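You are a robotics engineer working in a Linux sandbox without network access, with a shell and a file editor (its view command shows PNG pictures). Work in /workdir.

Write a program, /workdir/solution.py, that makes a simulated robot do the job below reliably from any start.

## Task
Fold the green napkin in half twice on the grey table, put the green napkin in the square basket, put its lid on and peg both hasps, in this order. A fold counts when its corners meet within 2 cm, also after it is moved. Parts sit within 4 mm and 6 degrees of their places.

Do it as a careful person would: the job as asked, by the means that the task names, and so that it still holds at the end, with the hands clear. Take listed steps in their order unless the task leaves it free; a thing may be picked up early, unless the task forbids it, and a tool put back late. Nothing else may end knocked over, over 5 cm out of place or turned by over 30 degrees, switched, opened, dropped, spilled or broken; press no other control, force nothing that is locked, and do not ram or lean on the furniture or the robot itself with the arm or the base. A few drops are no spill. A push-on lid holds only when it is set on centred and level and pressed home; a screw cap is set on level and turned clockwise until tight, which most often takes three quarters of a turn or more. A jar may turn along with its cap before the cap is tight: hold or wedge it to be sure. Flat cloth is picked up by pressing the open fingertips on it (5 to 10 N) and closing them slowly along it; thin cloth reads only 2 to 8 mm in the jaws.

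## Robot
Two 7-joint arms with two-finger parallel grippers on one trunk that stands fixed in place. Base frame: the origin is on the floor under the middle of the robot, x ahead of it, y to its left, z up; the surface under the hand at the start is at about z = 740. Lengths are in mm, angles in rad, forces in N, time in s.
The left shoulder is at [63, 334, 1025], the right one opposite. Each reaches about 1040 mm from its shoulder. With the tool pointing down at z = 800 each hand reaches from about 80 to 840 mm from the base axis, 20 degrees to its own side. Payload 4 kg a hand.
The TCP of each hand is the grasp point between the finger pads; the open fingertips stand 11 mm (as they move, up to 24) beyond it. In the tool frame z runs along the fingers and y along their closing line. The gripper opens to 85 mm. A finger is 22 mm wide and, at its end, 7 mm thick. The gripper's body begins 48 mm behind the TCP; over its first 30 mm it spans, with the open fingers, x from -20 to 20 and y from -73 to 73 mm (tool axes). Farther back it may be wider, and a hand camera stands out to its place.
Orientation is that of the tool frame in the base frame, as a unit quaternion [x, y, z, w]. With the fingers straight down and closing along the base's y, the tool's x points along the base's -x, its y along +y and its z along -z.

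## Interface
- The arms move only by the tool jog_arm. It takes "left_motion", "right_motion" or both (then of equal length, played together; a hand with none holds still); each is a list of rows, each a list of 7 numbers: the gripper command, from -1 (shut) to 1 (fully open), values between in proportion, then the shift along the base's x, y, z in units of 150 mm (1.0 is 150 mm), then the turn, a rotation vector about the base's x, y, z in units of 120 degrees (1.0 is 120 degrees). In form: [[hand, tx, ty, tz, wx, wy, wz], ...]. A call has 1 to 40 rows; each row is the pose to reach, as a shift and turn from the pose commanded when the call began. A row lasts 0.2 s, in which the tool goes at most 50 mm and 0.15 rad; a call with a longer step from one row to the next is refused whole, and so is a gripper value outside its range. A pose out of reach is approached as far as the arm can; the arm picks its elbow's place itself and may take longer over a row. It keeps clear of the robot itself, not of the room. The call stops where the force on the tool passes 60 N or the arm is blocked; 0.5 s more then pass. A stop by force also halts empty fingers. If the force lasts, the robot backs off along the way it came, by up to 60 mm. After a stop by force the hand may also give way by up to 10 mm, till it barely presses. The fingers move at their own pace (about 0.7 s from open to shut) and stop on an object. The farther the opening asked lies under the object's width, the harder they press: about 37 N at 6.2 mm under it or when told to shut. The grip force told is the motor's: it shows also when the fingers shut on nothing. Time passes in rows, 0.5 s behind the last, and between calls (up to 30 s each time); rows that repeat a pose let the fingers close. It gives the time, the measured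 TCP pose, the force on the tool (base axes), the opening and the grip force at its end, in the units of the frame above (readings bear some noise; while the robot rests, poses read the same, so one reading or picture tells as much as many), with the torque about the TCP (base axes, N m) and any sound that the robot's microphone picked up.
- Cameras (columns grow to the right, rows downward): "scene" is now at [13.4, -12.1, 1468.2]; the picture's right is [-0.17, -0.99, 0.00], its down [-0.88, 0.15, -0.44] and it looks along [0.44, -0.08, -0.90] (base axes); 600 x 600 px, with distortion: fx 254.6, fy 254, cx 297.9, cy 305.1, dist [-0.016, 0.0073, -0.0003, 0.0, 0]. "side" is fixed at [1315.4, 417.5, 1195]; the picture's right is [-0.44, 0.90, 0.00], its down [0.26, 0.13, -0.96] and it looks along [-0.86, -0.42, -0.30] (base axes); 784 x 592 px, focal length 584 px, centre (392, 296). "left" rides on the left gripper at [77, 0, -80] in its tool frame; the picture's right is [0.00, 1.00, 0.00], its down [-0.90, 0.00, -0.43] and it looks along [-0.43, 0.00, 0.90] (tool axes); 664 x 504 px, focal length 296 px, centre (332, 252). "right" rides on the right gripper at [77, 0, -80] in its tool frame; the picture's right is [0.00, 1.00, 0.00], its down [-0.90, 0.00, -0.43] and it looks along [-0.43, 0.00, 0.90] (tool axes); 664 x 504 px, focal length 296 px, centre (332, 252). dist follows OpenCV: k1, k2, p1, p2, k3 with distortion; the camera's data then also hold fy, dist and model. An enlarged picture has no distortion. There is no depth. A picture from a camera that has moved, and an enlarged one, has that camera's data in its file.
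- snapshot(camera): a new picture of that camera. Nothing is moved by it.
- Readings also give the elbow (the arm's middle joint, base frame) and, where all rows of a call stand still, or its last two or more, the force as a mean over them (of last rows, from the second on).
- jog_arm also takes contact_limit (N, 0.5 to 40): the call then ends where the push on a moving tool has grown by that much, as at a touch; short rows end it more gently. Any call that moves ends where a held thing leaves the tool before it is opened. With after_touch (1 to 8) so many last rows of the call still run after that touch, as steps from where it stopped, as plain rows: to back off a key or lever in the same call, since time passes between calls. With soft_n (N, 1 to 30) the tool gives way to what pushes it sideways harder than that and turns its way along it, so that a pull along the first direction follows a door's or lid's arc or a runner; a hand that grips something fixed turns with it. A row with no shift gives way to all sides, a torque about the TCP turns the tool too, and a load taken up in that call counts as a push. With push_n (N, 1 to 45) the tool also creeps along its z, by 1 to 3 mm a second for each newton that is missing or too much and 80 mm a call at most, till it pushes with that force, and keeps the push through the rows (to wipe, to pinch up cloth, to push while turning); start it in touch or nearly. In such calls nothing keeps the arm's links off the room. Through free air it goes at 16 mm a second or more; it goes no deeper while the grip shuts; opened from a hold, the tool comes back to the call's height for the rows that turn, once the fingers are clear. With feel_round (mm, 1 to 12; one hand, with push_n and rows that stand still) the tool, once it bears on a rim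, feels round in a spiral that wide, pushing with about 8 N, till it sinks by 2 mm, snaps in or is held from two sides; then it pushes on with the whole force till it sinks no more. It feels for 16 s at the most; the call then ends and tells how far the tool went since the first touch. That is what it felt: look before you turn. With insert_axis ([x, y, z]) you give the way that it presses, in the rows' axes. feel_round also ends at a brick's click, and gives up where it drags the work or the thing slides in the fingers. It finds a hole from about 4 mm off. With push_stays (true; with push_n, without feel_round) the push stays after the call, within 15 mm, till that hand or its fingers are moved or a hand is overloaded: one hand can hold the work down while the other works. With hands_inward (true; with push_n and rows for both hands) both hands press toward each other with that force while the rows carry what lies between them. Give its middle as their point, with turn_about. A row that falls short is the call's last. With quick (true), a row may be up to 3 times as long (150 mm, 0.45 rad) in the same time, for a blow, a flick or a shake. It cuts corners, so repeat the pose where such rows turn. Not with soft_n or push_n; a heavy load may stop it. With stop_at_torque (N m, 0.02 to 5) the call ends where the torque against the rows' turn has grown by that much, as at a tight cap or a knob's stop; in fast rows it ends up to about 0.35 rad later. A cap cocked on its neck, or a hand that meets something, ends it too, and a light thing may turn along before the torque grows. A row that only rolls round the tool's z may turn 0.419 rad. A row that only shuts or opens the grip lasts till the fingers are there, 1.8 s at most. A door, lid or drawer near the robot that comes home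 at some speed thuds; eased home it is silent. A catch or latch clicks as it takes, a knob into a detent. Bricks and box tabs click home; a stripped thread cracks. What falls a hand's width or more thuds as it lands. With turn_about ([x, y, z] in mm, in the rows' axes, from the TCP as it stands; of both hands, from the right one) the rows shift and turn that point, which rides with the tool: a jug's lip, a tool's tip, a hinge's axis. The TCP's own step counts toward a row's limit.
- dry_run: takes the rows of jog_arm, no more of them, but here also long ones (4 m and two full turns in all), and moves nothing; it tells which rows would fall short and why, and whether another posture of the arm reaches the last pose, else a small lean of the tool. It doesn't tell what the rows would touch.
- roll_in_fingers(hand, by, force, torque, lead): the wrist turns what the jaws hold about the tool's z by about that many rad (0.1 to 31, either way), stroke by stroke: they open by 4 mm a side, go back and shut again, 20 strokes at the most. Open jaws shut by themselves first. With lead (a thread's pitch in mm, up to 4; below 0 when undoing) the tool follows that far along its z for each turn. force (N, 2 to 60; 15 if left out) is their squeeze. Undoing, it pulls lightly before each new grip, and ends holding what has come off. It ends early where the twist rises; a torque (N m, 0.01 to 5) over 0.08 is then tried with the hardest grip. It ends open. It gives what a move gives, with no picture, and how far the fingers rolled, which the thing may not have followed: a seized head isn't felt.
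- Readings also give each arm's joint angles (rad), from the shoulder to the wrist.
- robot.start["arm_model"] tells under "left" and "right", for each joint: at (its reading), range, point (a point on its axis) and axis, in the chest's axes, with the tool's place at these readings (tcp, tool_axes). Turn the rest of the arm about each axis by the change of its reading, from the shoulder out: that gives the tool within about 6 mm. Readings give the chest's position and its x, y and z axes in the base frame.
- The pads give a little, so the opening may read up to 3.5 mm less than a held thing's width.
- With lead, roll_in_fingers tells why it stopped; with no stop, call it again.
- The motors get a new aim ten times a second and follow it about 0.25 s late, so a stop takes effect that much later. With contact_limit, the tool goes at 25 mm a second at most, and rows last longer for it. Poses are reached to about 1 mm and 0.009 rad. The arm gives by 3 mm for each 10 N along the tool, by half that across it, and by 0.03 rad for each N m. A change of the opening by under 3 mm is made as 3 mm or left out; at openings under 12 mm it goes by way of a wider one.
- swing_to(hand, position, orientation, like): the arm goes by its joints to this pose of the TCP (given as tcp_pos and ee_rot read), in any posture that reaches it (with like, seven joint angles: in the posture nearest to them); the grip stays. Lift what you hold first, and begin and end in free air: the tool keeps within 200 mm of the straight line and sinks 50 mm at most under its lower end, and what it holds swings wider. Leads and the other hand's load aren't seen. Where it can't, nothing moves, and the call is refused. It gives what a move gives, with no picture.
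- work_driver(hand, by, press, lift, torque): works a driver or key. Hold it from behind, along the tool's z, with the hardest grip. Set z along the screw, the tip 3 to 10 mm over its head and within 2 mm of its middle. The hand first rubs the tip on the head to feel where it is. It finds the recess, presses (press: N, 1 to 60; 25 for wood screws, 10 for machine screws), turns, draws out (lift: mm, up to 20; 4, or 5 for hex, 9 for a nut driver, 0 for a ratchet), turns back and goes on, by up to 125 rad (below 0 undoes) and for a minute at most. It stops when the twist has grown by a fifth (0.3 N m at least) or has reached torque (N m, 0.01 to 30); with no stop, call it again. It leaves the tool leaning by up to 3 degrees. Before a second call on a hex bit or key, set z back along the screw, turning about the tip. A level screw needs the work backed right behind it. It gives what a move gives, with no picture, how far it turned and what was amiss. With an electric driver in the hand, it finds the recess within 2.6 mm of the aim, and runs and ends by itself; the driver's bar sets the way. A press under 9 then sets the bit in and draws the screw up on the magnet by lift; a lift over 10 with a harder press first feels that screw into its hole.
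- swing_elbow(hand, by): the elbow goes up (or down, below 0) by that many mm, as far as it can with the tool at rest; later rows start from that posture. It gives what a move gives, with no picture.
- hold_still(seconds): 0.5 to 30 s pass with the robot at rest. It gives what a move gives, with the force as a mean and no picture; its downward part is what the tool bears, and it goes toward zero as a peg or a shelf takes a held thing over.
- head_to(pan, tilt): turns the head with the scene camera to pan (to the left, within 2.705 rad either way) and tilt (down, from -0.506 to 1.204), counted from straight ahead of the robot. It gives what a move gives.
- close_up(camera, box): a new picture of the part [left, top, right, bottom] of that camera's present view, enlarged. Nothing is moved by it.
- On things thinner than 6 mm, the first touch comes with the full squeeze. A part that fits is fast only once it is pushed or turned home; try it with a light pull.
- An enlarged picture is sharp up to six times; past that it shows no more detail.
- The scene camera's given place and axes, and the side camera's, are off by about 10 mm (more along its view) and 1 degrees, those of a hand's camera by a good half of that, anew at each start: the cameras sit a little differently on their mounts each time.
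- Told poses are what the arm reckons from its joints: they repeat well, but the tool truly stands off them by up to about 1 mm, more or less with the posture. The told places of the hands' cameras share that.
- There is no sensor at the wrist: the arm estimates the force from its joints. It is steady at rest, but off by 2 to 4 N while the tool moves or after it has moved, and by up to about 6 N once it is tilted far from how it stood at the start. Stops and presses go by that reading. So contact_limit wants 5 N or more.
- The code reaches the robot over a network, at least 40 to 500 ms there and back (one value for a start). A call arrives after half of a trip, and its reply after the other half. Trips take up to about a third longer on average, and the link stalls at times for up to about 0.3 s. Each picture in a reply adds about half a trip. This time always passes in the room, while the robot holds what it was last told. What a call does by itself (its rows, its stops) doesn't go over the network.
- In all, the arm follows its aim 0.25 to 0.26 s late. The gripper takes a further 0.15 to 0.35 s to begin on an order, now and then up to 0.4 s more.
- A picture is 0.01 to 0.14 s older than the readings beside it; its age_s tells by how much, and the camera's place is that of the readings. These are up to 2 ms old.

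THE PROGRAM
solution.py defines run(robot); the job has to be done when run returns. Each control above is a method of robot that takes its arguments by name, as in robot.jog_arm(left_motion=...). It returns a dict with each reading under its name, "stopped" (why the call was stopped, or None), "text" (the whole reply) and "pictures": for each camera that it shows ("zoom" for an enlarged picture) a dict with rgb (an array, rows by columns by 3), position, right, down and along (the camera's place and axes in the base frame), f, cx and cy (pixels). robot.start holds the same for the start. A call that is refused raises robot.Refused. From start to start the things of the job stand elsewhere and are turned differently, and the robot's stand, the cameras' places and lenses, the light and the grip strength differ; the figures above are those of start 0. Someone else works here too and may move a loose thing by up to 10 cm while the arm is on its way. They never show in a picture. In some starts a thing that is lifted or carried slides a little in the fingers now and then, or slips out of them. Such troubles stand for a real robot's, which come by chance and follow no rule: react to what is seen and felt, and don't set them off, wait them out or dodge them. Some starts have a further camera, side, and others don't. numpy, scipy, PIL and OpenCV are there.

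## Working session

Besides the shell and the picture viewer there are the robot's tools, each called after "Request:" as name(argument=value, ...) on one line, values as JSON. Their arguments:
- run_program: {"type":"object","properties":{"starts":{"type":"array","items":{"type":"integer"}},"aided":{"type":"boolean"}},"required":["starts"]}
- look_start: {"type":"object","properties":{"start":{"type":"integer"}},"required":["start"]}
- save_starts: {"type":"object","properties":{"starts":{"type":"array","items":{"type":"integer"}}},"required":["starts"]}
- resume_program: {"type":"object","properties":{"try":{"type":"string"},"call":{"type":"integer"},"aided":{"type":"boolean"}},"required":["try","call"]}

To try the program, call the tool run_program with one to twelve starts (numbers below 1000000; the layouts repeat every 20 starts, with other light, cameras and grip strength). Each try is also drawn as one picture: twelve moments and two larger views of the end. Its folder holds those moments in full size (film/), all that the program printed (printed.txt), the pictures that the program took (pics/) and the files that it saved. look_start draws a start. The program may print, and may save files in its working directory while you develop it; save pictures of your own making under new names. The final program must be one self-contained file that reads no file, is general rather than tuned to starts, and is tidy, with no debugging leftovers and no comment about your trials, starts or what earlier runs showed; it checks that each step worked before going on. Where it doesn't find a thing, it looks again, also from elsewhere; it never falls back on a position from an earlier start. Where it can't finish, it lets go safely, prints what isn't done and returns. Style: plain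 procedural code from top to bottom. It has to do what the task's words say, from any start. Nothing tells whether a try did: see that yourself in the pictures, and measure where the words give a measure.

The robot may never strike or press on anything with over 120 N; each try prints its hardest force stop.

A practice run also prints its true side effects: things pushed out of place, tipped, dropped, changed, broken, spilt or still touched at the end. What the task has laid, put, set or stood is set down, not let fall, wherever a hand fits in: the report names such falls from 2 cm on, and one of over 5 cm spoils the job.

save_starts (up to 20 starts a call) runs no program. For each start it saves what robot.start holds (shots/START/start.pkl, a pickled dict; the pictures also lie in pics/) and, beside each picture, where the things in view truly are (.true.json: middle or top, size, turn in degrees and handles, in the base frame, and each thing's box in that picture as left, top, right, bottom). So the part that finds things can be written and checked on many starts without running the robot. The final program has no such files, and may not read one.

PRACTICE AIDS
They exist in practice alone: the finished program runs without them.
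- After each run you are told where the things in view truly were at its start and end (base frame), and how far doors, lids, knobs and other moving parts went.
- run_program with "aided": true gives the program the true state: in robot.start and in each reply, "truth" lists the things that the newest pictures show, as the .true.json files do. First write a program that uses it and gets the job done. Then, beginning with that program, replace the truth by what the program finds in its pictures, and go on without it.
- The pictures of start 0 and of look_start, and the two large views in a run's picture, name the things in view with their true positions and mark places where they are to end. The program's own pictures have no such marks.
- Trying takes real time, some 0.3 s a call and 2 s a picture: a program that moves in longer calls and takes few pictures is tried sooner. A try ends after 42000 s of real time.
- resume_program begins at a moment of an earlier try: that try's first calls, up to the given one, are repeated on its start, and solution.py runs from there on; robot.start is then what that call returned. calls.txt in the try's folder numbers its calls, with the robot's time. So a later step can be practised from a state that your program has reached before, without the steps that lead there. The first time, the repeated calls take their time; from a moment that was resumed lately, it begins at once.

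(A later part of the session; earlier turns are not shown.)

```bash
cd /workdir; ls; wc -l prog/*.py; cat prog/a_base.py
```

```text
__pycache__
pics
prog
prog_046
prog_064
prog_065
prog_071
runs
shots
solution.py
src
start0
tools
v
  319 prog/a_base.py
  122 prog/b_see.py
  137 prog/c_things.py
  299 prog/d_cloth.py
   40 prog/dbg.py
  218 prog/e_fold.py
  150 prog/f_shut.py
   43 prog/v_a.py
    3 prog/v_b.py
   15 prog/x_1.py
    2 prog/x_10.py
    6 prog/x_11.py
   22 prog/x_2.py
   26 prog/x_3.py
   18 prog/x_4.py
   15 prog/x_5.py
   17 prog/x_6.py
   14 prog/x_7.py
   17 prog/x_8.py
    5 prog/x_9.py
  193 prog/x_lib.py
 1681 total
"""Folds the green napkin twice, puts it in the square basket, puts the lid on and pegs both hasps.

Lengths are in mm in the base frame. The hand cameras do all the finding.
"""
import re

import cv2
import numpy as np
from scipy.ndimage import map_coordinates
from scipy.optimize import least_squares
from scipy.spatial.transform import Rotation

HANDS = ("left", "right")
SIDE = {"left": 1, "right": -1}
SHOULDER = {"left": np.array([60.0, 335.0, 1025.0]), "right": np.array([60.0, -335.0, 1025.0])}
UP = np.array([0.0, 0.0, 1.0])
TIP = 24.3            # from the TCP to the shut fingertips
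WRIST = 309.5         # from the TCP back to the wrist's middle
TABLE_Z = 740.0
LID_Z = 752.0         # top of the lid on the table
RIM_Z = 800.0         # top of the basket
SHUT_Z = 804.0        # top of the lid on the basket
BASKET = 236.0        # side of the basket and of its lid
HASP = 135.0          # from their middle to a hasp's hole
NAPKIN = 352.0
CHECK = 47.5          # period of the napkin's pattern
CHECK_SHIFT = 14.75   # from the middle of a green check to the napkin's middle, either way
FOLD_SHIFT = 4.0      # the first fold is taken this much short of the middle, as the second one draws its near half out
FOLD_LEAN = 0.45      # how far the hands lean back as they lay the first fold down
CORNERS = np.array([[1, 1], [1, -1], [-1, -1], [-1, 1]])  # far left, far right, near right, near left

now = {}
grip = {"left": 85.0, "right": 85.0}
camera = {hand: dict(error=np.zeros(6), white=None) for hand in HANDS}
scene = {}
dice = np.random.default_rng(1)


class Failed(Exception):
    """A step that can't be finished."""


# ---------------------------------------------------------------- geometry

def at(xy, z):
    return np.array([xy[0], xy[1], z], float)


def unit(angle):
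    return np.array([np.cos(angle), np.sin(angle)])


def axes_of(yaw):
    """Rows: the way along yaw and the way to its left."""
    return np.array([unit(yaw), unit(yaw + np.pi / 2)])


def heading(v):
    return np.arctan2(v[1], v[0])


def length(v):
    return np.linalg.norm(v, axis=-1)


def nearest(value, to, period):
    return to + (value - to + period / 2) % period - period / 2


def rectangle(centre, yaw, long, wide):
    return centre + CORNERS * (long / 2, wide / 2) @ axes_of(yaw)


def outlines(thing):
    """The square of the basket or the lid, and the strip that takes in its hasps."""
    return [rectangle(*thing, BASKET, BASKET), rectangle(*thing, 2 * HASP + 34, 44)]


def inside(polygon, point):
    """How far the point lies inside the polygon; below 0 outside."""
    return cv2.pointPolygonTest(polygon.astype(np.float32), tuple(map(float, point)), True)


def area(polygon):
    return cv2.contourArea(polygon.astype(np.float32))


# ---------------------------------------------------------------- moving

def note(reply):
    now.update({key: value for key, value in reply.items() if key != "pictures"})
    return reply


def where(hand):
    return np.array(now[hand + "_tcp_pos"], float)


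def facing(hand):
    return Rotation.from_quat(now[hand + "_ee_rot"])


def gap(hand):
    return now[hand + "_gripper_width"]


def tip_of(hand):
    return where(hand) + TIP * facing(hand).apply(UP)


def yaw_of(hand):
    return heading(facing(hand).apply([1, 0, 0]))


def leaning(lean):
    return Rotation.from_rotvec([-lean[1], lean[0], 0])


def tool(yaw, lean=(0, 0)):
    """Fingers down, the camera toward yaw, the wrist leaning by lean (rad along x and y)."""
    return leaning(lean) * Rotation.from_euler("xz", [np.pi, yaw])


def bearing(hand, xy):
    return heading(xy[:2] - SHOULDER[hand][:2])


def reaches(hand, pos, rot):
    return 272 < length(pos - WRIST * rot.apply(UP) - SHOULDER[hand]) < 718


def pose(hand, tip, rot):
    """The pose with the shut fingertips at tip, leaning from rot only as far as the arm's reach needs."""
    wrist = tip - (TIP + WRIST) * rot.apply(UP) - SHOULDER[hand]
    way = unit(heading(wrist)) * (1 if length(wrist) < 500 else -1)
    for extra in np.arange(0, 1.2, 0.03):
        leant = leaning(extra * way) * rot
        if reaches(hand, tip - TIP * leant.apply(UP), leant):
            break
    return tip - TIP * leant.apply(UP), leant


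def play(robot, tracks, cloth=False, **options):
    """Sends rows of (position, orientation, opening) for one hand or both, in as many calls as they need.

    Cloth that sags in the jaws reads like a thing that has left them, so with cloth that stop is passed over.
    """
    while True:
        for_first = [max(length(t[0][0] - where(h)) / 49, (t[0][1] * facing(h).inv()).magnitude() / 0.145) for h, t in tracks.items()]
        shares = np.linspace(0, 1, int(max(for_first)) + 2)[1:-1]
        for hand, track in tracks.items():
            pos, rot, width = track[0]
            turn = (rot * facing(hand).inv()).as_rotvec()
            track[:0] = [(where(hand) + s * (pos - where(hand)), Rotation.from_rotvec(s * turn) * facing(hand), width) for s in shares]
        turned = np.max([[(rot * facing(h).inv()).magnitude() for _, rot, _ in t[:40]] for h, t in tracks.items()], axis=0)
        count = np.argmax(np.r_[turned > 2.8, True])
        motions = {hand + "_motion": [[float(np.clip(width / 42.5 - 1, -1, 1)), *((pos - where(hand)) / 150).tolist(),
                                       *((rot * facing(hand).inv()).as_rotvec() / np.radians(120)).tolist()]
                                      for pos, rot, width in track[:count]] for hand, track in tracks.items()}
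        stopped = note(robot.jog_arm(**motions, **options))["stopped"]
        grip.update({hand: track[count - 1][2] for hand, track in tracks.items()})
        if stopped: log('stopped', stopped[:120])  #D
        if stopped and not (cloth and "left the tool" in stopped):
            return stopped
        if stopped:
            count = int(re.search(r"row (\d+)", stopped)[1])
        tracks = {hand: track[count:] for hand, track in tracks.items()}
        if not any(tracks.values()):
            return None


def move(robot, speed=230.0, **goals):
    """Goes through each hand's list of (position, orientation, opening); None or nothing keeps a value.

    The hands turn the way round that their wrists allow. Gives the reason of a stop, else None.
    """
    options = {key: goals.pop(key) for key in list(goals) if key not in HANDS}
    state = {hand: (where(hand), facing(hand), grip[hand]) for hand in goals}
    tracks = {hand: [] for hand in goals}
    for leg in zip(*goals.values()):
        ends, turns, rows = {}, {}, 1
        for hand, goal in zip(goals, leg):
            ends[hand] = tuple(old if new is None else new for old, new in zip(state[hand], (*goal, None, None)))
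            easy = tool(bearing(hand, (state[hand][0] + ends[hand][0]) / 2))
            turns[hand] = easy, (state[hand][1] * easy.inv()).as_rotvec(), (ends[hand][1] * easy.inv()).as_rotvec()
            rows = max(rows, length(ends[hand][0] - state[hand][0]) / (0.2 * speed), length(turns[hand][2] - turns[hand][1]) / 0.135)
        for hand, (easy, a, b) in turns.items():
            for s in np.linspace(0, 1, int(np.ceil(rows)) + 1)[1:]:
                tracks[hand].append((state[hand][0] + s * (ends[hand][0] - state[hand][0]), Rotation.from_rotvec(a + s * (b - a)) * easy, ends[hand][2]))
        state = ends
    stopped = play(robot, tracks, **options)
    short(state, stopped, options)  #D
    return stopped


def stand_ready(robot, hand):
    """Swings the arm up over the table with its elbow high, unless it stands so. In that posture the arms have most room."""
    joints = now[hand + "_joint angles"]
    if joints[1] > 0.05 and abs(joints[2]) < 0.7 and abs(joints[4]) < 0.7:
        return
    log('SWING', hand, J(joints, 1))  #D
    pos, rot = np.array([530.0, SIDE[hand] * 310, 1060]), tool(0)
    if where(hand)[2] < 920:
        move(robot, **{hand: [pose(hand, at(tip_of(hand), 920), facing(hand))]})
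    try:
        note(robot.swing_to(hand=hand, position=pos.tolist(), orientation=rot.as_quat().tolist(), like=[0, 0.4, 0, 1.4, 0, 1.3, 0]))
    except robot.Refused:
        log('REFUSED')  #D
        move(robot, **{hand: [(pos, rot)]})


def step_aside(robot, hand):
    move(robot, **{hand: [(at(where(hand), max(where(hand)[2], 930)),), (at((480, scene["lane"] + SIDE[hand] * 380), 1030), tool(0))]})


# ---------------------------------------------------------------- seeing

def corrected(pic, error):
    """The picture with its camera shifted (mm) and turned (rad) in its own axes."""
    axes = np.array([pic["right"], pic["down"], pic["along"]]).T
    right, down, along = (axes @ Rotation.from_rotvec(error[3:]).as_matrix()).T
    return dict(pic, position=pic["position"] + axes @ error[:3], right=right, down=down, along=along)


def white_in(pic):
    """The colour that the grey table has in this picture."""
    rgb = pic["rgb"][:290].reshape(-1, 3) + 3.0
    ratios = rgb / rgb[:, 1:2]
    return np.median(ratios[(rgb[:, 1] > 70) & (np.abs(ratios - (0.93, 1, 1.05)) < 0.2).all(1)], axis=0)


def photo(robot, hand):
    pic = note(robot.snapshot(camera=hand))["pictures"][hand]
    keep(pic, hand)  #D
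    if camera[hand]["white"] is None:
        camera[hand]["white"] = white_in(pic)
    return dict(corrected(pic, camera[hand]["error"]), white=camera[hand]["white"])


def look_down(robot, hand, xy, z, yaw=0.0):
    """A picture from straight above xy, which the open fingers leave free."""
    move(robot, **{hand: [pose(hand, at(xy - 55 * unit(yaw), z - TIP), tool(yaw, -0.2 * unit(yaw))) + (85,)]})
    return photo(robot, hand)


def project(pic, points):
    d = points - pic["position"]
    depth = np.maximum(d @ pic["along"], 1)
    return np.stack([pic["cx"] + pic["f"] * (d @ pic["right"]) / depth, pic["cy"] + pic["f"] * (d @ pic["down"]) / depth], -1)


def on_plane(pic, uv, z):
    rays = np.outer(uv[:, 0] - pic["cx"], pic["right"]) + np.outer(uv[:, 1] - pic["cy"], pic["down"]) + pic["f"] * np.asarray(pic["along"])
    return (pic["position"] + rays * ((z - pic["position"][2]) / rays[:, 2])[:, None])[:, :2]


def top_view(pic, centre, half, z, step=1.0, yaw=0.0):
    """The picture laid on the level z round centre: rows along yaw, columns to its left."""
    steps = np.arange(-half, half + step / 2, step)
    xy = centre + np.stack(np.meshgrid(steps, steps, indexing="ij"), -1) @ axes_of(yaw)
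    uv = project(pic, np.dstack([xy, np.full(xy.shape[:2], z)])).astype(np.float32) - 0.5
    return cv2.remap(pic["rgb"], uv[..., 0], uv[..., 1], cv2.INTER_LINEAR)


def tints(pic, *view):
    """Red and blue against green in a top view; both are 1 for the table and for whatever is too dark to tell."""
    rgb = (cv2.GaussianBlur(top_view(pic, *view).astype(np.float32), (0, 0), 1) + 3) / pic["white"]
    lit = rgb.max(2) > 28
    return np.where(lit, rgb[..., 0] / rgb[..., 1], 1), np.where(lit, rgb[..., 2] / rgb[..., 1], 1)


def disc(radius):
    return cv2.getStructuringElement(cv2.MORPH_ELLIPSE, (2 * radius + 1, 2 * radius + 1))


def opened(mask, radius):
    return cv2.morphologyEx(mask.astype(np.uint8), cv2.MORPH_OPEN, disc(radius))


def paint(shape, polygons):
    mask = np.zeros(shape, np.uint8)
    for polygon in polygons:
        cv2.fillConvexPoly(mask, cv2.convexHull(np.round(polygon[:, ::-1]).astype(np.int32)), 1)
    return mask


def patches(mask, centre, step=1.0):
    """The outlines in the mask of a top view, the largest first."""
    contours = cv2.findContours(mask.astype(np.uint8), cv2.RETR_EXTERNAL, cv2.CHAIN_APPROX_NONE)[0]
    return sorted((centre + (c[:, 0, ::-1] - (len(mask) - 1) / 2) * step for c in contours), key=area, reverse=True)


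def mount_error(pics, centre, z):
    """The shift and turn of a hand camera with which its pictures of a flat patterned thing agree best."""
    sift = cv2.SIFT_create(1500, contrastThreshold=0.01)
    found = []
    for pic in pics:
        keys, looks = sift.detectAndCompute(cv2.cvtColor(top_view(pic, centre, 200, z, 0.8), cv2.COLOR_RGB2GRAY), None)
        xy = (np.array([key.pt[::-1] for key in keys]) - 0.25) * 0.8 - 200 + centre
        uv = project(pic, np.c_[xy, np.full(len(xy), z)])
        seen = (uv > 8).all(1) & (uv < (656, 295)).all(1)
        found.append((uv[seen], xy[seen], looks[seen]))
    pairs = []
    for i, j in zip(*np.tril_indices(len(pics), -1)):
        best = cv2.BFMatcher().knnMatch(found[i][2], found[j][2], k=2)
        a, b = np.array([(p.queryIdx, p.trainIdx) for p, q in best if p.distance < 0.75 * q.distance], int).reshape(-1, 2).T
        near = length(found[i][1][a] - found[j][1][b]) < 45
        pairs.append((i, j, found[i][0][a[near]], found[j][0][b[near]]))

    def misses(error):
        cams = [corrected(pic, error) for pic in pics]
        return np.concatenate([(on_plane(cams[i], a, z) - on_plane(cams[j], b, z)).ravel() for i, j, a, b in pairs])

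    error = np.zeros(6)
    for scale in (6, 2, 0.5):
        error = least_squares(misses, error, loss="cauchy", f_scale=scale, x_scale=[1, 1, 1, 0.003, 0.003, 0.003]).x
    agree = length(misses(error).reshape(-1, 2)) < 1.5
    log('CAL', error.round(3).tolist(), agree.sum(), len(agree))  #D
    return error if agree.sum() > 60 and agree.mean() > 0.5 else None
```

```bash
cd /workdir; cat prog/f_shut.py
```

```text
# ---------------------------------------------------------------- the lid and the pegs

def put_lid_on(robot):
    """The left hand brings the lid to where the right one reaches it, and that sets it on the basket."""
    for attempt in range(5):
        clear = np.vstack(outlines(scene["basket"]))[:, 1].max() + 175
        middle = np.array([max(scene["near"] + 170, 450), max(np.clip(scene["lane"] + 20, -50, 185), clear)])
        hand = "left" if scene["lid"][0][1] > middle[1] + 40 else "right"
        step_aside(robot, "right" if hand == "left" else "left")
        shift_lid(robot, hand, middle, scene["basket"][1], lambda lid: length(lid[0] - middle) < 40)
        step_aside(robot, "left")
        locate_basket(robot)
        centre, yaw = scene["basket"]
        if not locate(robot, "right", "lid", LID_Z, 3):
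            continue
        down = carry_lid(robot, "right", centre + min(attempt, 2) * unit(dice.uniform(-np.pi, np.pi)), yaw, SHUT_Z)
        if down and locate(robot, "right", "lid", SHUT_Z, 2):
            if length(scene["lid"][0] - centre) < 8 and abs(nearest(scene["lid"][1] - yaw, 0, np.pi)) < 0.05:
                return
    raise Failed("the lid would not sit on the basket")


def best_turn(point, lean, yaws):
    """Of these yaws the orientation, leaning toward its camera, with which the right hand best reaches a peg's head at point."""
    parts = np.array([[0, 32, 5], [0, -32, 5], [0, 55, -35], [0, -55, -35], [20, 73, -70], [20, -73, -70], [-20, 73, -70], [-20, -73, -70], [105, 0, -85]])
    options = []
    for yaw in yaws:
        rot, twist = tool(yaw, lean * unit(yaw)), abs(nearest(yaw - bearing("right", point), 0, 2 * np.pi))
        room = min(max(-inside(outlines(scene["lid"])[0], part[:2]), 5 * (part[2] - SHUT_Z)) for part in point + rot.apply(parts))
        if twist < 2.5 and room > 4 and all(reaches("right", point + z * UP - 15 * rot.apply(UP), rot) for z in (0, 50)):
            options.append((twist - min(room, 25) / 10, rot))
    return min(options, key=lambda option: option[0])[1] if options else None


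def peg_plan(head, shank, goal):
    """The orientations in which to take a peg and to set it upright at goal; shank is the way a lying peg points, else None."""
    round_about = np.arange(-np.pi, np.pi, 0.15)
    for lean in (0, 0.15, -0.15, 0.3, -0.3, 0.45, -0.45) if shank is None else (-0.85, -0.7, -0.95):
        take = best_turn(head, lean, round_about if shank is None else [shank])
        put = best_turn(goal, lean if shank is None else lean + 1.38, round_about)
        if take is not None and put is not None:
            return take, put
    return None


def take_peg(robot, head, rot, lying):
    """Grips a peg by its head. Gives the TCP's place from the head in the tool's axes, or None."""
    offset = np.array([4, 0, -17] if lying else [0, 0, -15])
    move(robot, right=[pose("right", at(head, 850), rot) + (45,), (head + rot.apply(offset) + 32 * UP, rot)])
    stopped = move(robot, contact_limit=6, right=[(head + rot.apply(offset),)])
    if not stopped or length(where("right") - head - rot.apply(offset)) < 5:
        offset = rot.inv().apply(where("right") - head)
        move(robot, right=[(None, None, 0)])
        rep('peg', ['right'])  #D
        if 19 < gap("right") < 26:
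            return offset
    move(robot, right=[(None, None, 45), (where("right") + 70 * UP,)])
    return None


def carry_peg(robot, goal, rot, offset):
    """Carries the held peg clear of the lid and its knob, and lowers its head to goal. Tells if it got there."""
    above = where("right") + (SHUT_Z + 70 - where("right")[2] + 30) * UP
    aim = goal + rot.apply(offset)
    move(robot, right=[(above,), (at(aim, above[2]), rot), (aim + 33 * UP,)])
    see(robot, 'overhole', 'right')  #D
    return gap("right") > 15 and set_down(robot, "right", aim[:2], aim[2] + 4)


def peg_hasp(robot, hole, spot):
    """Takes the peg that is near spot and puts it in the hole; if it doesn't go in, it is set back on the table.

    A peg that lies so that the hand can't set it upright is only laid down anew, a better way round.
    """
    level = SHUT_Z if inside(outlines(scene["lid"])[0], spot) > 0 else TABLE_Z
    for _ in range(3):
        pic = look_down(robot, "right", spot, level + 190, bearing("right", spot))
        seen = pegs_in(pic, spot, 110, level + 25)
        if not seen:
            return
        spot, shank = min(seen, key=lambda peg: length(peg[0] - spot))
        if length(spot - pic["position"][:2]) < 25:
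            break
    lying = length(shank) > 23
    head = at(spot, level + (11.5 if lying else 32))
    head[:2] = on_plane(pic, project(pic, at(spot, level + 25)[None]), head[2])[0]
    log('PEG', J(head, 1), 'shank', J(shank), 'cam', J(pic['position']), truth('peg'))  #D
    goal, spare = at(hole, SHUT_Z + 9), np.array([max(scene["near"] + 150, 440), scene["basket"][0][1] + 270])
    plan = peg_plan(head, heading(shank) if lying else None, goal)
    if plan is None and lying:
        goal, take = at(spare, TABLE_Z + 11.5), pose("right", head, tool(nearest(heading(shank), bearing("right", head), np.pi)))[1]
        plan = take, Rotation.from_euler("z", bearing("right", spare) - np.pi / 2 - heading(shank)) * take
    if plan is None:
        raise Failed("a peg or its hasp is out of reach")
    offset = take_peg(robot, head, plan[0], lying)
    if offset is None:
        return
    if V.get('drop'): return drop_peg(robot, spare)  #D
    if not carry_peg(robot, goal, plan[1], offset) and gap("right") > 15 and goal[2] > RIM_Z:
        carry_peg(robot, at(spare, TABLE_Z + 32), plan[1], offset)
    move(robot, right=[(None, None, 40), (where("right") - 40 * facing("right").apply(UP) + 30 * UP,)])


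def peg_hasps(robot):
    for tries_left in range(10, -1, -1):
        pic = locate(robot, "right", "lid", SHUT_Z)
        if pic is None:
            raise Failed("the lid no longer sits on the basket")
        scene["basket"] = scene["lid"]
        heads = [head for head, _ in pegs_in(pic, scene["lid"][0], 200, SHUT_Z + 12)]
        empty = [hole for hole in holes() if all(length(head - hole) > 6 for head in heads)]
        log('EMPTY', J(empty, 1), 'heads', J(heads, 1), truth('peg'))  #D
        if not empty:
            return
        if not tries_left:
            raise Failed("a peg would not go into its hasp")
        hole = min(empty, key=lambda hole: length(hole - SHOULDER["right"][:2]))
        peg_hasp(robot, hole, min(loose_pegs(robot, 1), key=lambda peg: length(peg - SHOULDER["right"][:2])))


def withdraw(robot):
    """Sets down whatever is held, opens the hands and lifts them clear."""
    for hand in HANDS:
        if grip[hand] < 5:
            move(robot, cloth=True, contact_limit=6, **{hand: [(at(where(hand), TABLE_Z + TIP + 2),)]})
            move(robot, **{hand: [(None, None, 45)]})
        move(robot, **{hand: [pose(hand, at(tip_of(hand), max(tip_of(hand)[2], 1000)), facing(hand)) + (max(grip[hand], 45),)]})


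def run(robot):
    note(robot.start)
    begin(robot)  #D
    steps = [("folding the napkin and putting it in the basket", stow_napkin), ("putting the lid on", put_lid_on), ("pegging the hasps", peg_hasps)]
    try:
        for hand in HANDS:
            stand_ready(robot, hand)
        calibrate(robot)
        clear_lane(robot)
        if V.get('nocloth'): steps.pop(0)  #D
        if V.get("nolid"): del steps[1:]  #D
        while steps:
            steps[0][1](robot)
            log('DONE', steps[0][0], 't=%.0f' % now['t'])  #D
            steps.pop(0)
    except (Failed, robot.Refused) as reason:
        print(f"Stopped: {reason}. Not done: {', '.join(name for name, _ in steps)}.")
        log('FAILED', reason)  #D
    withdraw(robot)
```

```bash
cd /workdir; cat prog/e_fold.py
```

```text
# ---------------------------------------------------------------- folding the napkin and stowing it

def in_basket(u, v):
    """The place u ahead of the basket's middle and v to its left, along its walls."""
    centre, yaw = scene["basket"]
    return centre + (u, v) @ axes_of(nearest(yaw, 0, np.pi / 2))


def fold_across(robot, middles):
    """Lifts the napkin by the middles of its side edges and lays it down doubled, the fold nearest. Gives the hold."""
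    across = unit(heading(middles[3] - middles[1]))
    hold = two_hands(middles[3] - 19 * across, middles[1] + 19 * across)
    if not pinch(robot, hold, 52):
        return None
    end = np.array([np.clip(in_basket(0, 345)[0] - 45, 430, 540), scene["lane"]])
    carry(robot, [poses_of(hold, 770), poses_of(hold, 840)])
    bring(robot, hold, 840, end + (290, 0), np.pi / 2, 930)
    hold["span"] += 2
    path = ((285, 914, 0), (180, 890, 0.1), (85, 825, 0.35), (0, 753, FOLD_LEAN))
    carry(robot, [poses_of(hold, z, (-lean, 0), middle=end + (x, 0)) for x, z, lean in path], speed=200)
    hold["middle"] = end
    if not holds_cloth(hold):
        let_go(robot, hold)
        return None
    return hold


def roll(robot, pivot, radius):
    """The right hand carries its end of the fold round the fold's middle: from the right, low over the cloth, to the left."""
    poses, tilt = [], 0.25
    for angle in np.linspace(0, np.pi - 0.08, 25)[1:]:
        ray = np.array([np.sin(angle) * np.cos(tilt), -np.cos(angle), np.sin(angle) * np.sin(tilt)])
        down = np.array([np.tan(FOLD_LEAN), 0, -1])
        down -= (down @ ray) * ray
        down /= length(down)
        poses.append(pose("right", at(pivot, 786) + (radius + 1.3 * angle) * ray + 33 * down, Rotation.from_matrix(np.c_[ray, np.cross(down, ray), down])))
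    move(robot, cloth=True, speed=200, right=poses)


def fold_twice(robot, corners, middles, pattern, slack):
    """Makes both folds, the second only if the corners meet after the first. Gives how many were made."""
    set_order(corners)  #D
    middles = middles - FOLD_SHIFT * unit(lie_of(corners))
    hold = fold_across(robot, middles)
    if hold is None:
        return 0
    pivot = hold["middle"] - (20, 0)
    expected = hold["middle"] + (155 + FOLD_SHIFT, (corners[0] - middles[[1, 3]].mean(0)) @ unit(heading(middles[3] - middles[1])))
    set_free(robot, "left")
    move(robot, left=[pose("left", at(pivot + (130, 330), 940), tool(0, (0, 0.45))) + (85,)])
    pic = photo(robot, "left")
    top, contrast = on_pattern(pic, expected, 0, CORNERS[0] * NAPKIN / 2, pattern, TABLE_Z + 4)
    rims = patches(cloth_in(pic, expected, 120, TABLE_Z + 3), expected)
    beyond = rims[0].max(0) - top if rims else np.full(2, np.inf)
    log('FOLD1 top', J(top), 'off', J(top - expected), 'beyond', J(beyond), 'contrast %.2f' % contrast, truth('napkin'))  #D
    if contrast < 0.06 or length(top - expected) > 13 + slack or not -5 < beyond.min() <= beyond.max() < 14 + slack:
        set_free(robot, "right")
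        return 1
    roll(robot, pivot, hold["span"] / 2)
    set_free(robot, "right")
    move(robot, right=[pose("right", at(tip_of("right") - (0, 70, 0), 900), facing("right"))])
    return 2


def corners_meet(pic, rim, ahead, pattern, level, limit):
    """Whether the outline is that of the folded packet, with no layer standing out far beyond the top one's corner."""
    outline = corners_of(rim, ahead)
    lie = lie_of(outline)
    top, contrast = on_pattern(pic, outline[0] - 8 * unit(lie + np.pi / 4), lie + np.pi, CORNERS[2] * NAPKIN / 2, pattern, level + 7)
    share, near = area(rim) / (NAPKIN / 2) ** 2, rim[length(rim - top) < 50]
    log('PACKET share %.2f contrast %.2f' % (share, contrast), 'top', J(top), 'lie %.2f' % lie, 'tip %.0f' % inside(rim, top), 'beyond', J(((near - top) @ axes_of(lie).T).max(0)) if len(near) else None, meet(lie))  #D
    if not 0.8 < share < 1.25 or contrast < 0.06 or inside(rim, top) < -0.65 * limit:
        return False
    return length(((near - top) @ axes_of(lie).T).max(0)) < limit


def square_up(robot, outline, ahead):
    """Presses lightly on the packet in the basket, and so slides it to the middle and turns its far edge toward ahead."""
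    centre, goal, turn = outline.mean(0), in_basket(0, 0), nearest(ahead - lie_of(outline), 0, 2 * np.pi)
    hold = one_hand("right", centre, (bearing("right", centre) + bearing("right", goal) - turn) / 2)
    top = TABLE_Z + 15 - shortening(85)
    if not carry(robot, [poses_of(hold, top + z, width=85) for z in (90, 30, 0)]):
        shares = np.linspace(0, 1, int(max(abs(turn) / 0.1, length(goal - centre) / 15)) + 2)
        poses = [poses_of(hold, top, middle=centre + s * (goal - centre), line=hold["line"] + s * turn)["right"] for s in np.r_[0, 0, 0, shares, 1]]
        play(robot, {"right": [(pos - poses[0][0] + where("right"), rot, 85) for pos, rot, _ in poses]}, cloth=True, push_n=6)
    rep('SLID', ['right'])  #D
    stroke(robot, hold, [(z * UP, 85) for z in (20, 45, 90)])


def scoop(robot, rim, outline, depth):
    """Takes all four layers at the packet's closed corner: one finger pins them while the other raises the corner against it."""
    inward = unit(heading(outline[0] - outline[2]))
    pinned = outline[2] + (((rim - outline[2]) @ inward).min() + depth) * inward
    hold = one_hand("right", pinned, heading(inward) - np.pi / 2)

    def at_opening(width):
        return poses_of(hold, TABLE_Z - shortening(width), middle=pinned - width / 2 * inward)["right"][:2]

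    wide = depth + 12
    first, rot = at_opening(wide)
    if not move(robot, right=[(first + z * UP, rot, wide) for z in (80, 40, 4)]):
        widths = np.r_[[wide] * 4, np.arange(wide, 7, -4), 4, 0, 0, 0]
        rows = [(at_opening(max(width, 4))[0] - first + where("right"), rot, order) for width, order in zip(widths, np.r_[widths[1:], 0])]
        play(robot, {"right": rows}, cloth=True, push_n=8)
        if gap("right") > 9:
            note(robot.hold_still(seconds=1))
    rep('SCOOP %d' % depth, ['right'])  #D
    hold["middle"] = tip_of("right")[:2]
    if 2.2 < gap("right") < 15:
        return hold
    let_go(robot, hold)
    return None


def haul(robot, hold):
    """Draws the packet corner first over the middle of the basket's left wall, and lays that corner down by the right wall."""
    trail = 110
    first, last = unit(hold["line"] - np.pi / 2), in_basket(0, 0) - in_basket(0, 1)
    start, gate = hold["middle"] - trail * first, in_basket(0, 235 + trail)
    knots = np.array([start, start + first * length(gate - start) / 4, gate - last * length(gate - start) / 4, gate])
    steps, tail = [poses_of(hold, 765)], start
    for s in np.linspace(0, 1, 21)[1:]:
        tail = np.array([(1 - s) ** 3, 3 * s * (1 - s) ** 2, 3 * s * s * (1 - s), s ** 3]) @ knots
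        way = heading(np.array([(1 - s) ** 2, 2 * s * (1 - s), s * s]) @ np.diff(knots, axis=0))
        steps.append(poses_of(hold, 765 + 10 * s ** 4, middle=tail + trail * unit(way), line=way + np.pi / 2))
    for v, z, lean in ((190, 812, 0), (140, 822, 0), (80, 822, 0), (20, 815, 0), (-35, 805, 0), (-70, 790, 0.15), (-86, 768, 0.3)):
        way = unit(heading(in_basket(0, v) - tail))
        tail = in_basket(0, v) - trail * way
        steps.append(poses_of(hold, z, -lean * way, middle=in_basket(0, v), line=heading(way) + np.pi / 2))
    if not carry(robot, steps[:-1], speed=150):
        carry(robot, steps[-1:], contact_limit=8)
    rep('HAULED', ['right'])  #D
    stroke(robot, hold, [(at(way * w / 2, 0), w) for w in (14, 20, 20, 20)] + [(at(way * 10, z), 20) for z in (25, 50, 80, 120)])


def look_into_basket(robot):
    """A picture from above, and the outline of the cloth that lies in the basket or over its wall (else None)."""
    pic = locate(robot, "right", "basket", RIM_Z, 2) or photo(robot, "right")
    centre = scene["basket"][0]
    rims = patches(cloth_in(pic, centre, 200, TABLE_Z + 10), centre)
    return pic, rims[0] if rims and area(rims[0]) > 0.05 * NAPKIN ** 2 and inside(rims[0], centre) > -75 else None


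def lies_well(robot, pattern, slack):
    """Turns the packet square in the basket and tells if it then lies inside with its corners together."""
    for turn in (np.pi / 4, 0, 0):
        pic, rim = look_into_basket(robot)
        if rim is None:
            return False
        ahead = heading(in_basket(1, 0) - in_basket(0, 0))
        outline = corners_of(rim, ahead + turn)
        room = min(inside(outlines(scene["basket"])[0], point) for point in rim[::5])
        log('INSIDE room %.0f lie %.2f' % (room, lie_of(outline) - ahead), J(outline.mean(0) - in_basket(0, 0)), meet(lie_of(outline)))  #D
        if not turn and room > 12:
            break
        if length(outline.mean(0) - in_basket(0, 0)) > 45:
            return False
        square_up(robot, outline, ahead)
    else:
        return False
    return corners_meet(pic, rim, ahead, pattern, TABLE_Z + 5, 16 + slack)


def fetch_out(robot):
    """Takes the napkin, if it is in the basket, by its top layer and draws it out on the table."""
    step_aside(robot, "left")
    for inset in (38, 53, 68, 30):
        rim = look_into_basket(robot)[1]
        if rim is None:
            return
        spots = [in_basket(u, v) for u in range(-45, 46, 9) for v in range(-45, 46, 9)]
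        spot = max(spots, key=lambda spot: min(inside(rim, spot), inset) + 0.1 * spot.sum())
        hold = one_hand("right", spot, nearest(scene["basket"][1], 0, np.pi / 2))
        if pinch(robot, hold, 50, TABLE_Z + 7):
            hold["middle"] = spot + (-40, 60)
            carry(robot, [poses_of(hold, 900, middle=spot), poses_of(hold, 1120)])
            draw_out(robot, hold, -1, 1120)
            return
    raise Failed("the napkin lies badly in the basket and could not be taken out")


def stow_packet(robot, pattern, slack):
    """Puts the packet in the basket and tells if it lies there with its corners together. If not, it is pulled open on the table."""
    for depth in 30, 35, 26, 42, None:
        locate_basket(robot)
        rim, views = survey(robot, 85)
        outline = corners_of(rim)
        if not (depth and inside(outlines(scene["basket"])[0], outline[2]) < -80 and corners_meet(views["left"], rim, 0, pattern, TABLE_Z, 13 + slack)):
            break
        move(robot, left=[pose("left", at((540, scene["lane"] + 300), 1000), tool(0, (0, 0.5)))])
        hold = scoop(robot, rim, outline, depth)
        if not hold:
            continue
        haul(robot, hold)
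        if lies_well(robot, pattern, slack):
            return True
        fetch_out(robot)
        clear_lane(robot)
        return False
    plan = tip_hold(rim, unit(np.pi / 4), (45, 85))
    if plan:
        spread(robot, *plan)
    return False


def stow_napkin(robot):
    """Folds the napkin and puts it in the basket; begins again wherever its corners do not meet."""
    find_edge(robot)
    liking = None
    for attempt in range(7):
        corners, middles, pattern = flatten(robot, liking)
        folds = fold_twice(robot, corners, middles, pattern, attempt)
        if folds == 2 and stow_packet(robot, pattern, attempt):
            return
        liking = toward((1, 0), 200 if folds == 1 else 0)
    raise Failed("the napkin's corners would not stay together")
```

```bash
cd /workdir; cat prog/b_see.py prog/c_things.py
```

```text
# ---------------------------------------------------------------- finding the basket, the lid and the pegs

def is_tan(red, blue):
    return (red > 0.98) & (red < 1.8) & (blue > 0.48) & (blue < 0.85) & (red - blue > 0.2)


def is_brown(red, blue):
    return (red > 1.3) & (red < 1.85) & (red + blue > 2.1)


def plaited_in(pic, guess, top):
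    """Fits a plaited square at the level top. Gives its (middle, way to a hasp), its side and the share of its edge seen."""
    red, blue = tints(pic, guess, 320, top)
    tan = cv2.GaussianBlur(is_tan(red, blue).astype(np.float32), (0, 0), 2.5)
    best = -np.inf
    for yaw in np.radians(np.arange(0, 90, 3)):
        inner, edge, outer = (paint((131, 131), [rectangle(65, yaw, side / 3, side / 3)]).astype(np.float32) for side in (190, BASKET, 275))
        scores = cv2.matchTemplate(tan[2::3, 2::3], 2 * edge - inner - outer, cv2.TM_CCORR)
        if scores.max() > best:
            best, fit = scores.max(), [*(3 * np.array(np.unravel_index(scores.argmax(), scores.shape)) + 197), yaw, BASKET]

    def misses(fit):
        along = np.r_[-110:-25:4, 26:111:4]
        points = np.concatenate([fit[:2] + np.c_[np.full(len(along), fit[3] / 2), along] @ axes_of(fit[2] + k * np.pi / 2) for k in range(4)])
        return map_coordinates(tan, points.T, order=1) - 0.5

    fit = least_squares(misses, fit, loss="cauchy", f_scale=0.15, x_scale=[1, 1, 0.01, 1]).x
    brown = is_brown(red, blue)
    hasps = [(paint(brown.shape, [rectangle(fit[:2], yaw, 2 * HASP + 34, 34)]) & brown).sum() for yaw in (fit[2], fit[2] + np.pi / 2)]
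    yaw = nearest(fit[2] + np.argmax(hasps) * np.pi / 2, 0, np.pi)
    return (guess + fit[:2] - 320, yaw), fit[3], np.mean(np.abs(misses(fit)) < 0.25)


def is_red(red, blue):
    return (red > 1.8) & (blue > 0.72)


def middle_of(patch):
    moments = cv2.moments(patch.astype(np.float32))
    return np.array([moments["m10"], moments["m01"]]) / moments["m00"]


def knob_in(pic, guess, z):
    """The middle of the round brown patch that has plaiting all round it, or None."""
    red, blue = tints(pic, guess, 160, z, 0.5)
    for patch in patches(opened(is_brown(red, blue), 8), guess, 0.5):
        if 250 < area(patch) < 1300:
            ring = 2 * (middle_of(patch) + 34 * unit(np.arange(0, 2 * np.pi, 0.2)).T - guess + 160)
            if map_coordinates(is_tan(red, blue).astype(float), ring.T, order=0).mean() > 0.85:
                return middle_of(patch)
    return None


def pegs_in(pic, centre, half, z):
    """For each red peg, the middle of its head at the level z and the way from there to the end of its shank."""
    red, blue = tints(pic, centre, half, z, 0.5)
    pegs = []
    for patch in patches(opened(is_red(red, blue), 4), centre, 0.5):
        if 250 < area(patch) < 1300:
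            points = middle_of(patch) + np.mgrid[-20:20:0.7, -20:20:0.7].reshape(2, -1).T
            depths = np.array([inside(patch, point) for point in points])
            head = points[depths > depths.max() - 1].mean(0)
            reach = length(patch - head)
            pegs.append((head, patch[reach > reach.max() - 2].mean(0) - head))
    return pegs


# ---------------------------------------------------------------- finding the napkin

def cloth_in(pic, centre, half, z):
    """The green checks and the yellow stripes between them in a top view, with the gaps that glare leaves closed."""
    red, blue = tints(pic, centre, half, z)
    green = opened((red < 0.68) & (blue < 0.93), 1)
    yellow = blue < np.where(red > 1.1, 0.5, 0.68)
    return cv2.morphologyEx(opened(green | yellow & cv2.dilate(green, disc(26)), 2), cv2.MORPH_CLOSE, disc(7))


def edge_line(rim, a, b):
    """A point and the direction of the outline's straight edge that runs from near a to near b."""
    along, across = axes_of(heading(b - a))
    near = rim[((rim - a) @ along > 25) & ((rim - b) @ along < -25) & (np.abs((rim - a) @ across) < 25)]
    if len(near) < 20:
        return a, along
    vx, vy, x, y = cv2.fitLine(near.astype(np.float32), cv2.DIST_HUBER, 1, 0.01, 0.01).ravel()
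    return np.array([x, y]), np.array([vx, vy])


def crossing(a, b):
    return a[0] + a[1] * np.linalg.lstsq(np.c_[a[1], -b[1]], b[0] - a[0], rcond=None)[0][0]


def corners_of(rim, ahead=0.0):
    """The corners of a four-sided outline, in the order of CORNERS for one who looks along ahead."""
    centre, size, angle = cv2.minAreaRect(rim.astype(np.float32))
    yaw = nearest(np.radians(angle), ahead, np.pi / 2)
    box = rectangle(np.array(centre), yaw, *(size if abs(np.cos(yaw - np.radians(angle))) > 0.5 else size[::-1]))
    edges = [edge_line(rim, box[i - 1], box[i]) for i in range(4)]
    return np.array([crossing(edges[i], edges[(i + 1) % 4]) for i in range(4)])


def lie_of(corners):
    """The way from the near edge to the far one."""
    ahead, left = CORNERS.T @ corners
    return heading(ahead + (left[1], -left[0]))


def on_pattern(pic, guess, yaw, spot, pattern, z):
    """Finds a spot of the napkin, counted from its middle along yaw and across, by the checks beside it.

    The checks repeat, so the guess must be right within half of their period. Gives the place and their contrast.
    """
    count = 48
    wave = np.exp(2j * np.pi * (np.arange(count) - (count - 1) / 2) / count)
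    inset = 34 * spot / (NAPKIN / 2)
    for _ in range(2):
        red = tints(pic, guess - inset @ axes_of(yaw), CHECK * (count - 1) / count / 2, z, CHECK / count, yaw)[0]
        stripes = -np.array([red.mean(1) @ wave, red.mean(0) @ wave]) / count
        green = np.angle(stripes) * CHECK / (2 * np.pi) - inset
        guess = guess + nearest(green + pattern + spot, 0, CHECK) @ axes_of(yaw)
    return guess, np.abs(stripes).min()


# ---------------------------------------------------------------- looking round, and making room

def find_plaited(robot, hand, top):
    """The middle of the outermost plaited thing on this hand's side of the table."""
    for x, y in ((540, 260), (440, 420), (660, 380), (560, 80)):
        centre = np.array([x, SIDE[hand] * y])
        tan = opened(is_tan(*tints(look_down(robot, hand, centre, 1090), centre, 420, top, 2)), 2)
        found = [middle_of(cv2.convexHull(patch.astype(np.float32))) for patch in patches(tan, centre, 2) if 0.4 < area(patch) / BASKET ** 2 < 2]
        if found:
            return max(found, key=lambda middle: SIDE[hand] * middle[1])
    raise Failed("the lid or the basket is not in sight")


def calibrate(robot):
    """Finds the lid and the basket, and from several views of them how the hand cameras sit on their mounts."""
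    for _ in range(3):
        scene.update(lid=(find_plaited(robot, "left", LID_Z), 0), basket=(find_plaited(robot, "right", RIM_Z), 0))
        targets = {"left": (scene["lid"][0], LID_Z), "right": (scene["basket"][0], TABLE_Z + 5)}
        pics = {hand: [] for hand in HANDS}
        for x, y, z, yaw in ((-70, 0, 1030, 0), (0, 70, 960, -1.2), (30, 0, 900, 0), (0, -70, 960, 1.3)):
            move(robot, **{h: [pose(h, at(targets[h][0] + (x, SIDE[h] * y), z), tool(SIDE[h] * yaw))] for h in HANDS})
            for hand in HANDS:
                pics[hand].append(corrected(photo(robot, hand), np.zeros(6)))
        errors = {hand: mount_error(pics[hand], *targets[hand]) for hand in HANDS}
        if all(error is not None for error in errors.values()):
            for hand in HANDS:
                camera[hand]["error"] = errors[hand]
            return
    raise Failed("the hand cameras' views do not agree")


def locate(robot, hand, name, top, looks=5):
    """Finds the basket or the lid anew from above. Gives the picture if it lies level with its top at that height."""
    guess, yaw = scene[name]
    for look in range(looks):
        pic = look_down(robot, hand, guess, 1075, nearest(yaw, 0, np.pi / 2))
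        thing, side, seen = plaited_in(pic, guess, top)
        log('LOCATE', name, top, J(thing[0], 1), '%.1f side %.1f seen %.2f' % (np.degrees(thing[1]), side, seen), truth(name))  #D
        if seen > 0.3:
            guess, yaw = scene[name] = thing
        else:
            guess = scene[name][0] + 130 * unit(2.1 * look)
        if seen > 0.75 and abs(side - BASKET - 2) < 5 and length(guess - pic["position"][:2]) < 50:
            return pic
    return None


def locate_basket(robot):
    pic = locate(robot, "right", "basket", RIM_Z)
    if pic is None:
        raise Failed("the basket is not in sight")
    return pic


def holes():
    centre, yaw = scene["lid"]
    return [centre + side * HASP * unit(yaw) for side in (-1, 1)]


def loose_pegs(robot, count):
    """Looks round the basket till it has seen so many pegs that are not in a hasp."""
    found = []
    for shift in ((-200, 0), (-200, 200), (-200, -180), (0, 250), (0, 0), (200, 100), (200, -150), (0, -250), (0, 500)):
        centre = scene["basket"][0] + shift
        pic = look_down(robot, "right", centre, 1040)
        pegged = on_plane(pic, project(pic, np.array([at(hole, SHUT_Z + 12) for hole in holes()])), TABLE_Z + 34)
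        for head, _ in pegs_in(pic, centre, 280, TABLE_Z + 34):
            if all(length(head - other) > 32 for other in found) and length(pegged - head).min() > 12:
                found.append(head)
        if len(found) >= count:
            log('PEGS', J(found), truth('peg'))  #D
            return found
    raise Failed("a peg is not in sight")


def carry_lid(robot, hand, xy, yaw, top):
    """Takes the lid by its knob and sets it down at xy and yaw with its top at that height. Tells if it came to rest there."""
    centre, turn = scene["lid"][0], nearest(yaw - scene["lid"][1], 0, np.pi)
    facing_first = (bearing(hand, centre) + bearing(hand, xy) - turn) / 2
    knob = knob_in(look_down(robot, hand, centre, 940, facing_first), centre, LID_Z + 22)
    log('KNOB', None if knob is None else J(knob - centre, 1))  #D
    if knob is None or length(knob - centre) > 25:
        scene["lid"] = (centre if knob is None else knob, scene["lid"][1])
        return False
    knob = centre if length(knob - centre) < 4 else knob
    move(robot, **{hand: [(at(knob, 870), tool(facing_first), 50)]})
    move(robot, contact_limit=6, **{hand: [(at(knob, LID_Z + 14),)]})
    move(robot, **{hand: [(where(hand) + 8 * UP,), (None, None, 0)]})
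    taken = where(hand)[2]
    rep('knob', [hand])  #D
    down = False
    if 20 < gap(hand) < 30:
        level = TIP + 5 + top
        high = max(taken, level) + 25
        move(robot, **{hand: [(at(knob, high),), (at(xy, high), tool(facing_first + turn))]})
        down = gap(hand) > 20 and set_down(robot, hand, xy, level)
        if top > LID_Z and gap(hand) > 20 and not down:
            move(robot, **{hand: [(at(where(hand), high),), (at(knob, high), tool(facing_first)), (at(knob, taken + 12),)]})
            set_down(robot, hand, knob, taken)
        scene["lid"] = (where(hand)[:2], scene["lid"][1] + yaw_of(hand) - facing_first)
    move(robot, **{hand: [(None, None, 55), (at(where(hand), 900),)]})
    return down


def set_down(robot, hand, xy, level):
    """Lowers what the hand holds till it bears, and feels it home if that is above the level. Tells if it got there."""
    move(robot, contact_limit=6, **{hand: [(at(xy, level - 8),)]})
    rep('touch %.1f' % (where(hand)[2] - level), [hand])  #D
    for _ in range(2):
        if where(hand)[2] < level + 2.2 or where(hand)[2] > level + 28 or level < RIM_Z:
            break
        play(robot, {hand: [(where(hand), facing(hand), 0)] * 3}, push_n=9, feel_round=4, insert_axis=[0, 0, -1])
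        play(robot, {hand: [(where(hand) + 3 * UP, facing(hand), 0)]})
        move(robot, contact_limit=6, **{hand: [(at(where(hand), level - 8),)]})
        rep('felt %.1f' % (where(hand)[2] - level), [hand])  #D
    return where(hand)[2] < level + 2.2


def shift_lid(robot, hand, xy, yaw, will_do):
    """Moves the lid on the table toward xy and yaw, till its place will do."""
    for _ in range(5):
        if locate(robot, hand, "lid", LID_Z, 3) and will_do(scene["lid"]):
            return
        carry_lid(robot, hand, xy, yaw, LID_Z)
    raise Failed("the lid could not be moved")


def clear_lane(robot):
    """Sets a lane for the napkin beside the basket and the pegs, and moves the lid out of it."""
    locate_basket(robot)
    pegs = np.array(loose_pegs(robot, 2))
    scene["near"] = min(scene.get("near", np.inf), pegs[:, 0].min() - 25)
    scene["lane"] = lane = max(np.vstack(outlines(scene["basket"]))[:, 1].max(), pegs[:, 1].max() + 30) + 215
    shift_lid(robot, "left", np.array([max(scene["lid"][0][0], 420), lane + 215 + BASKET / 2]), 0,
              lambda lid: np.vstack(outlines(lid))[:, 1].min() > lane + 205)
```

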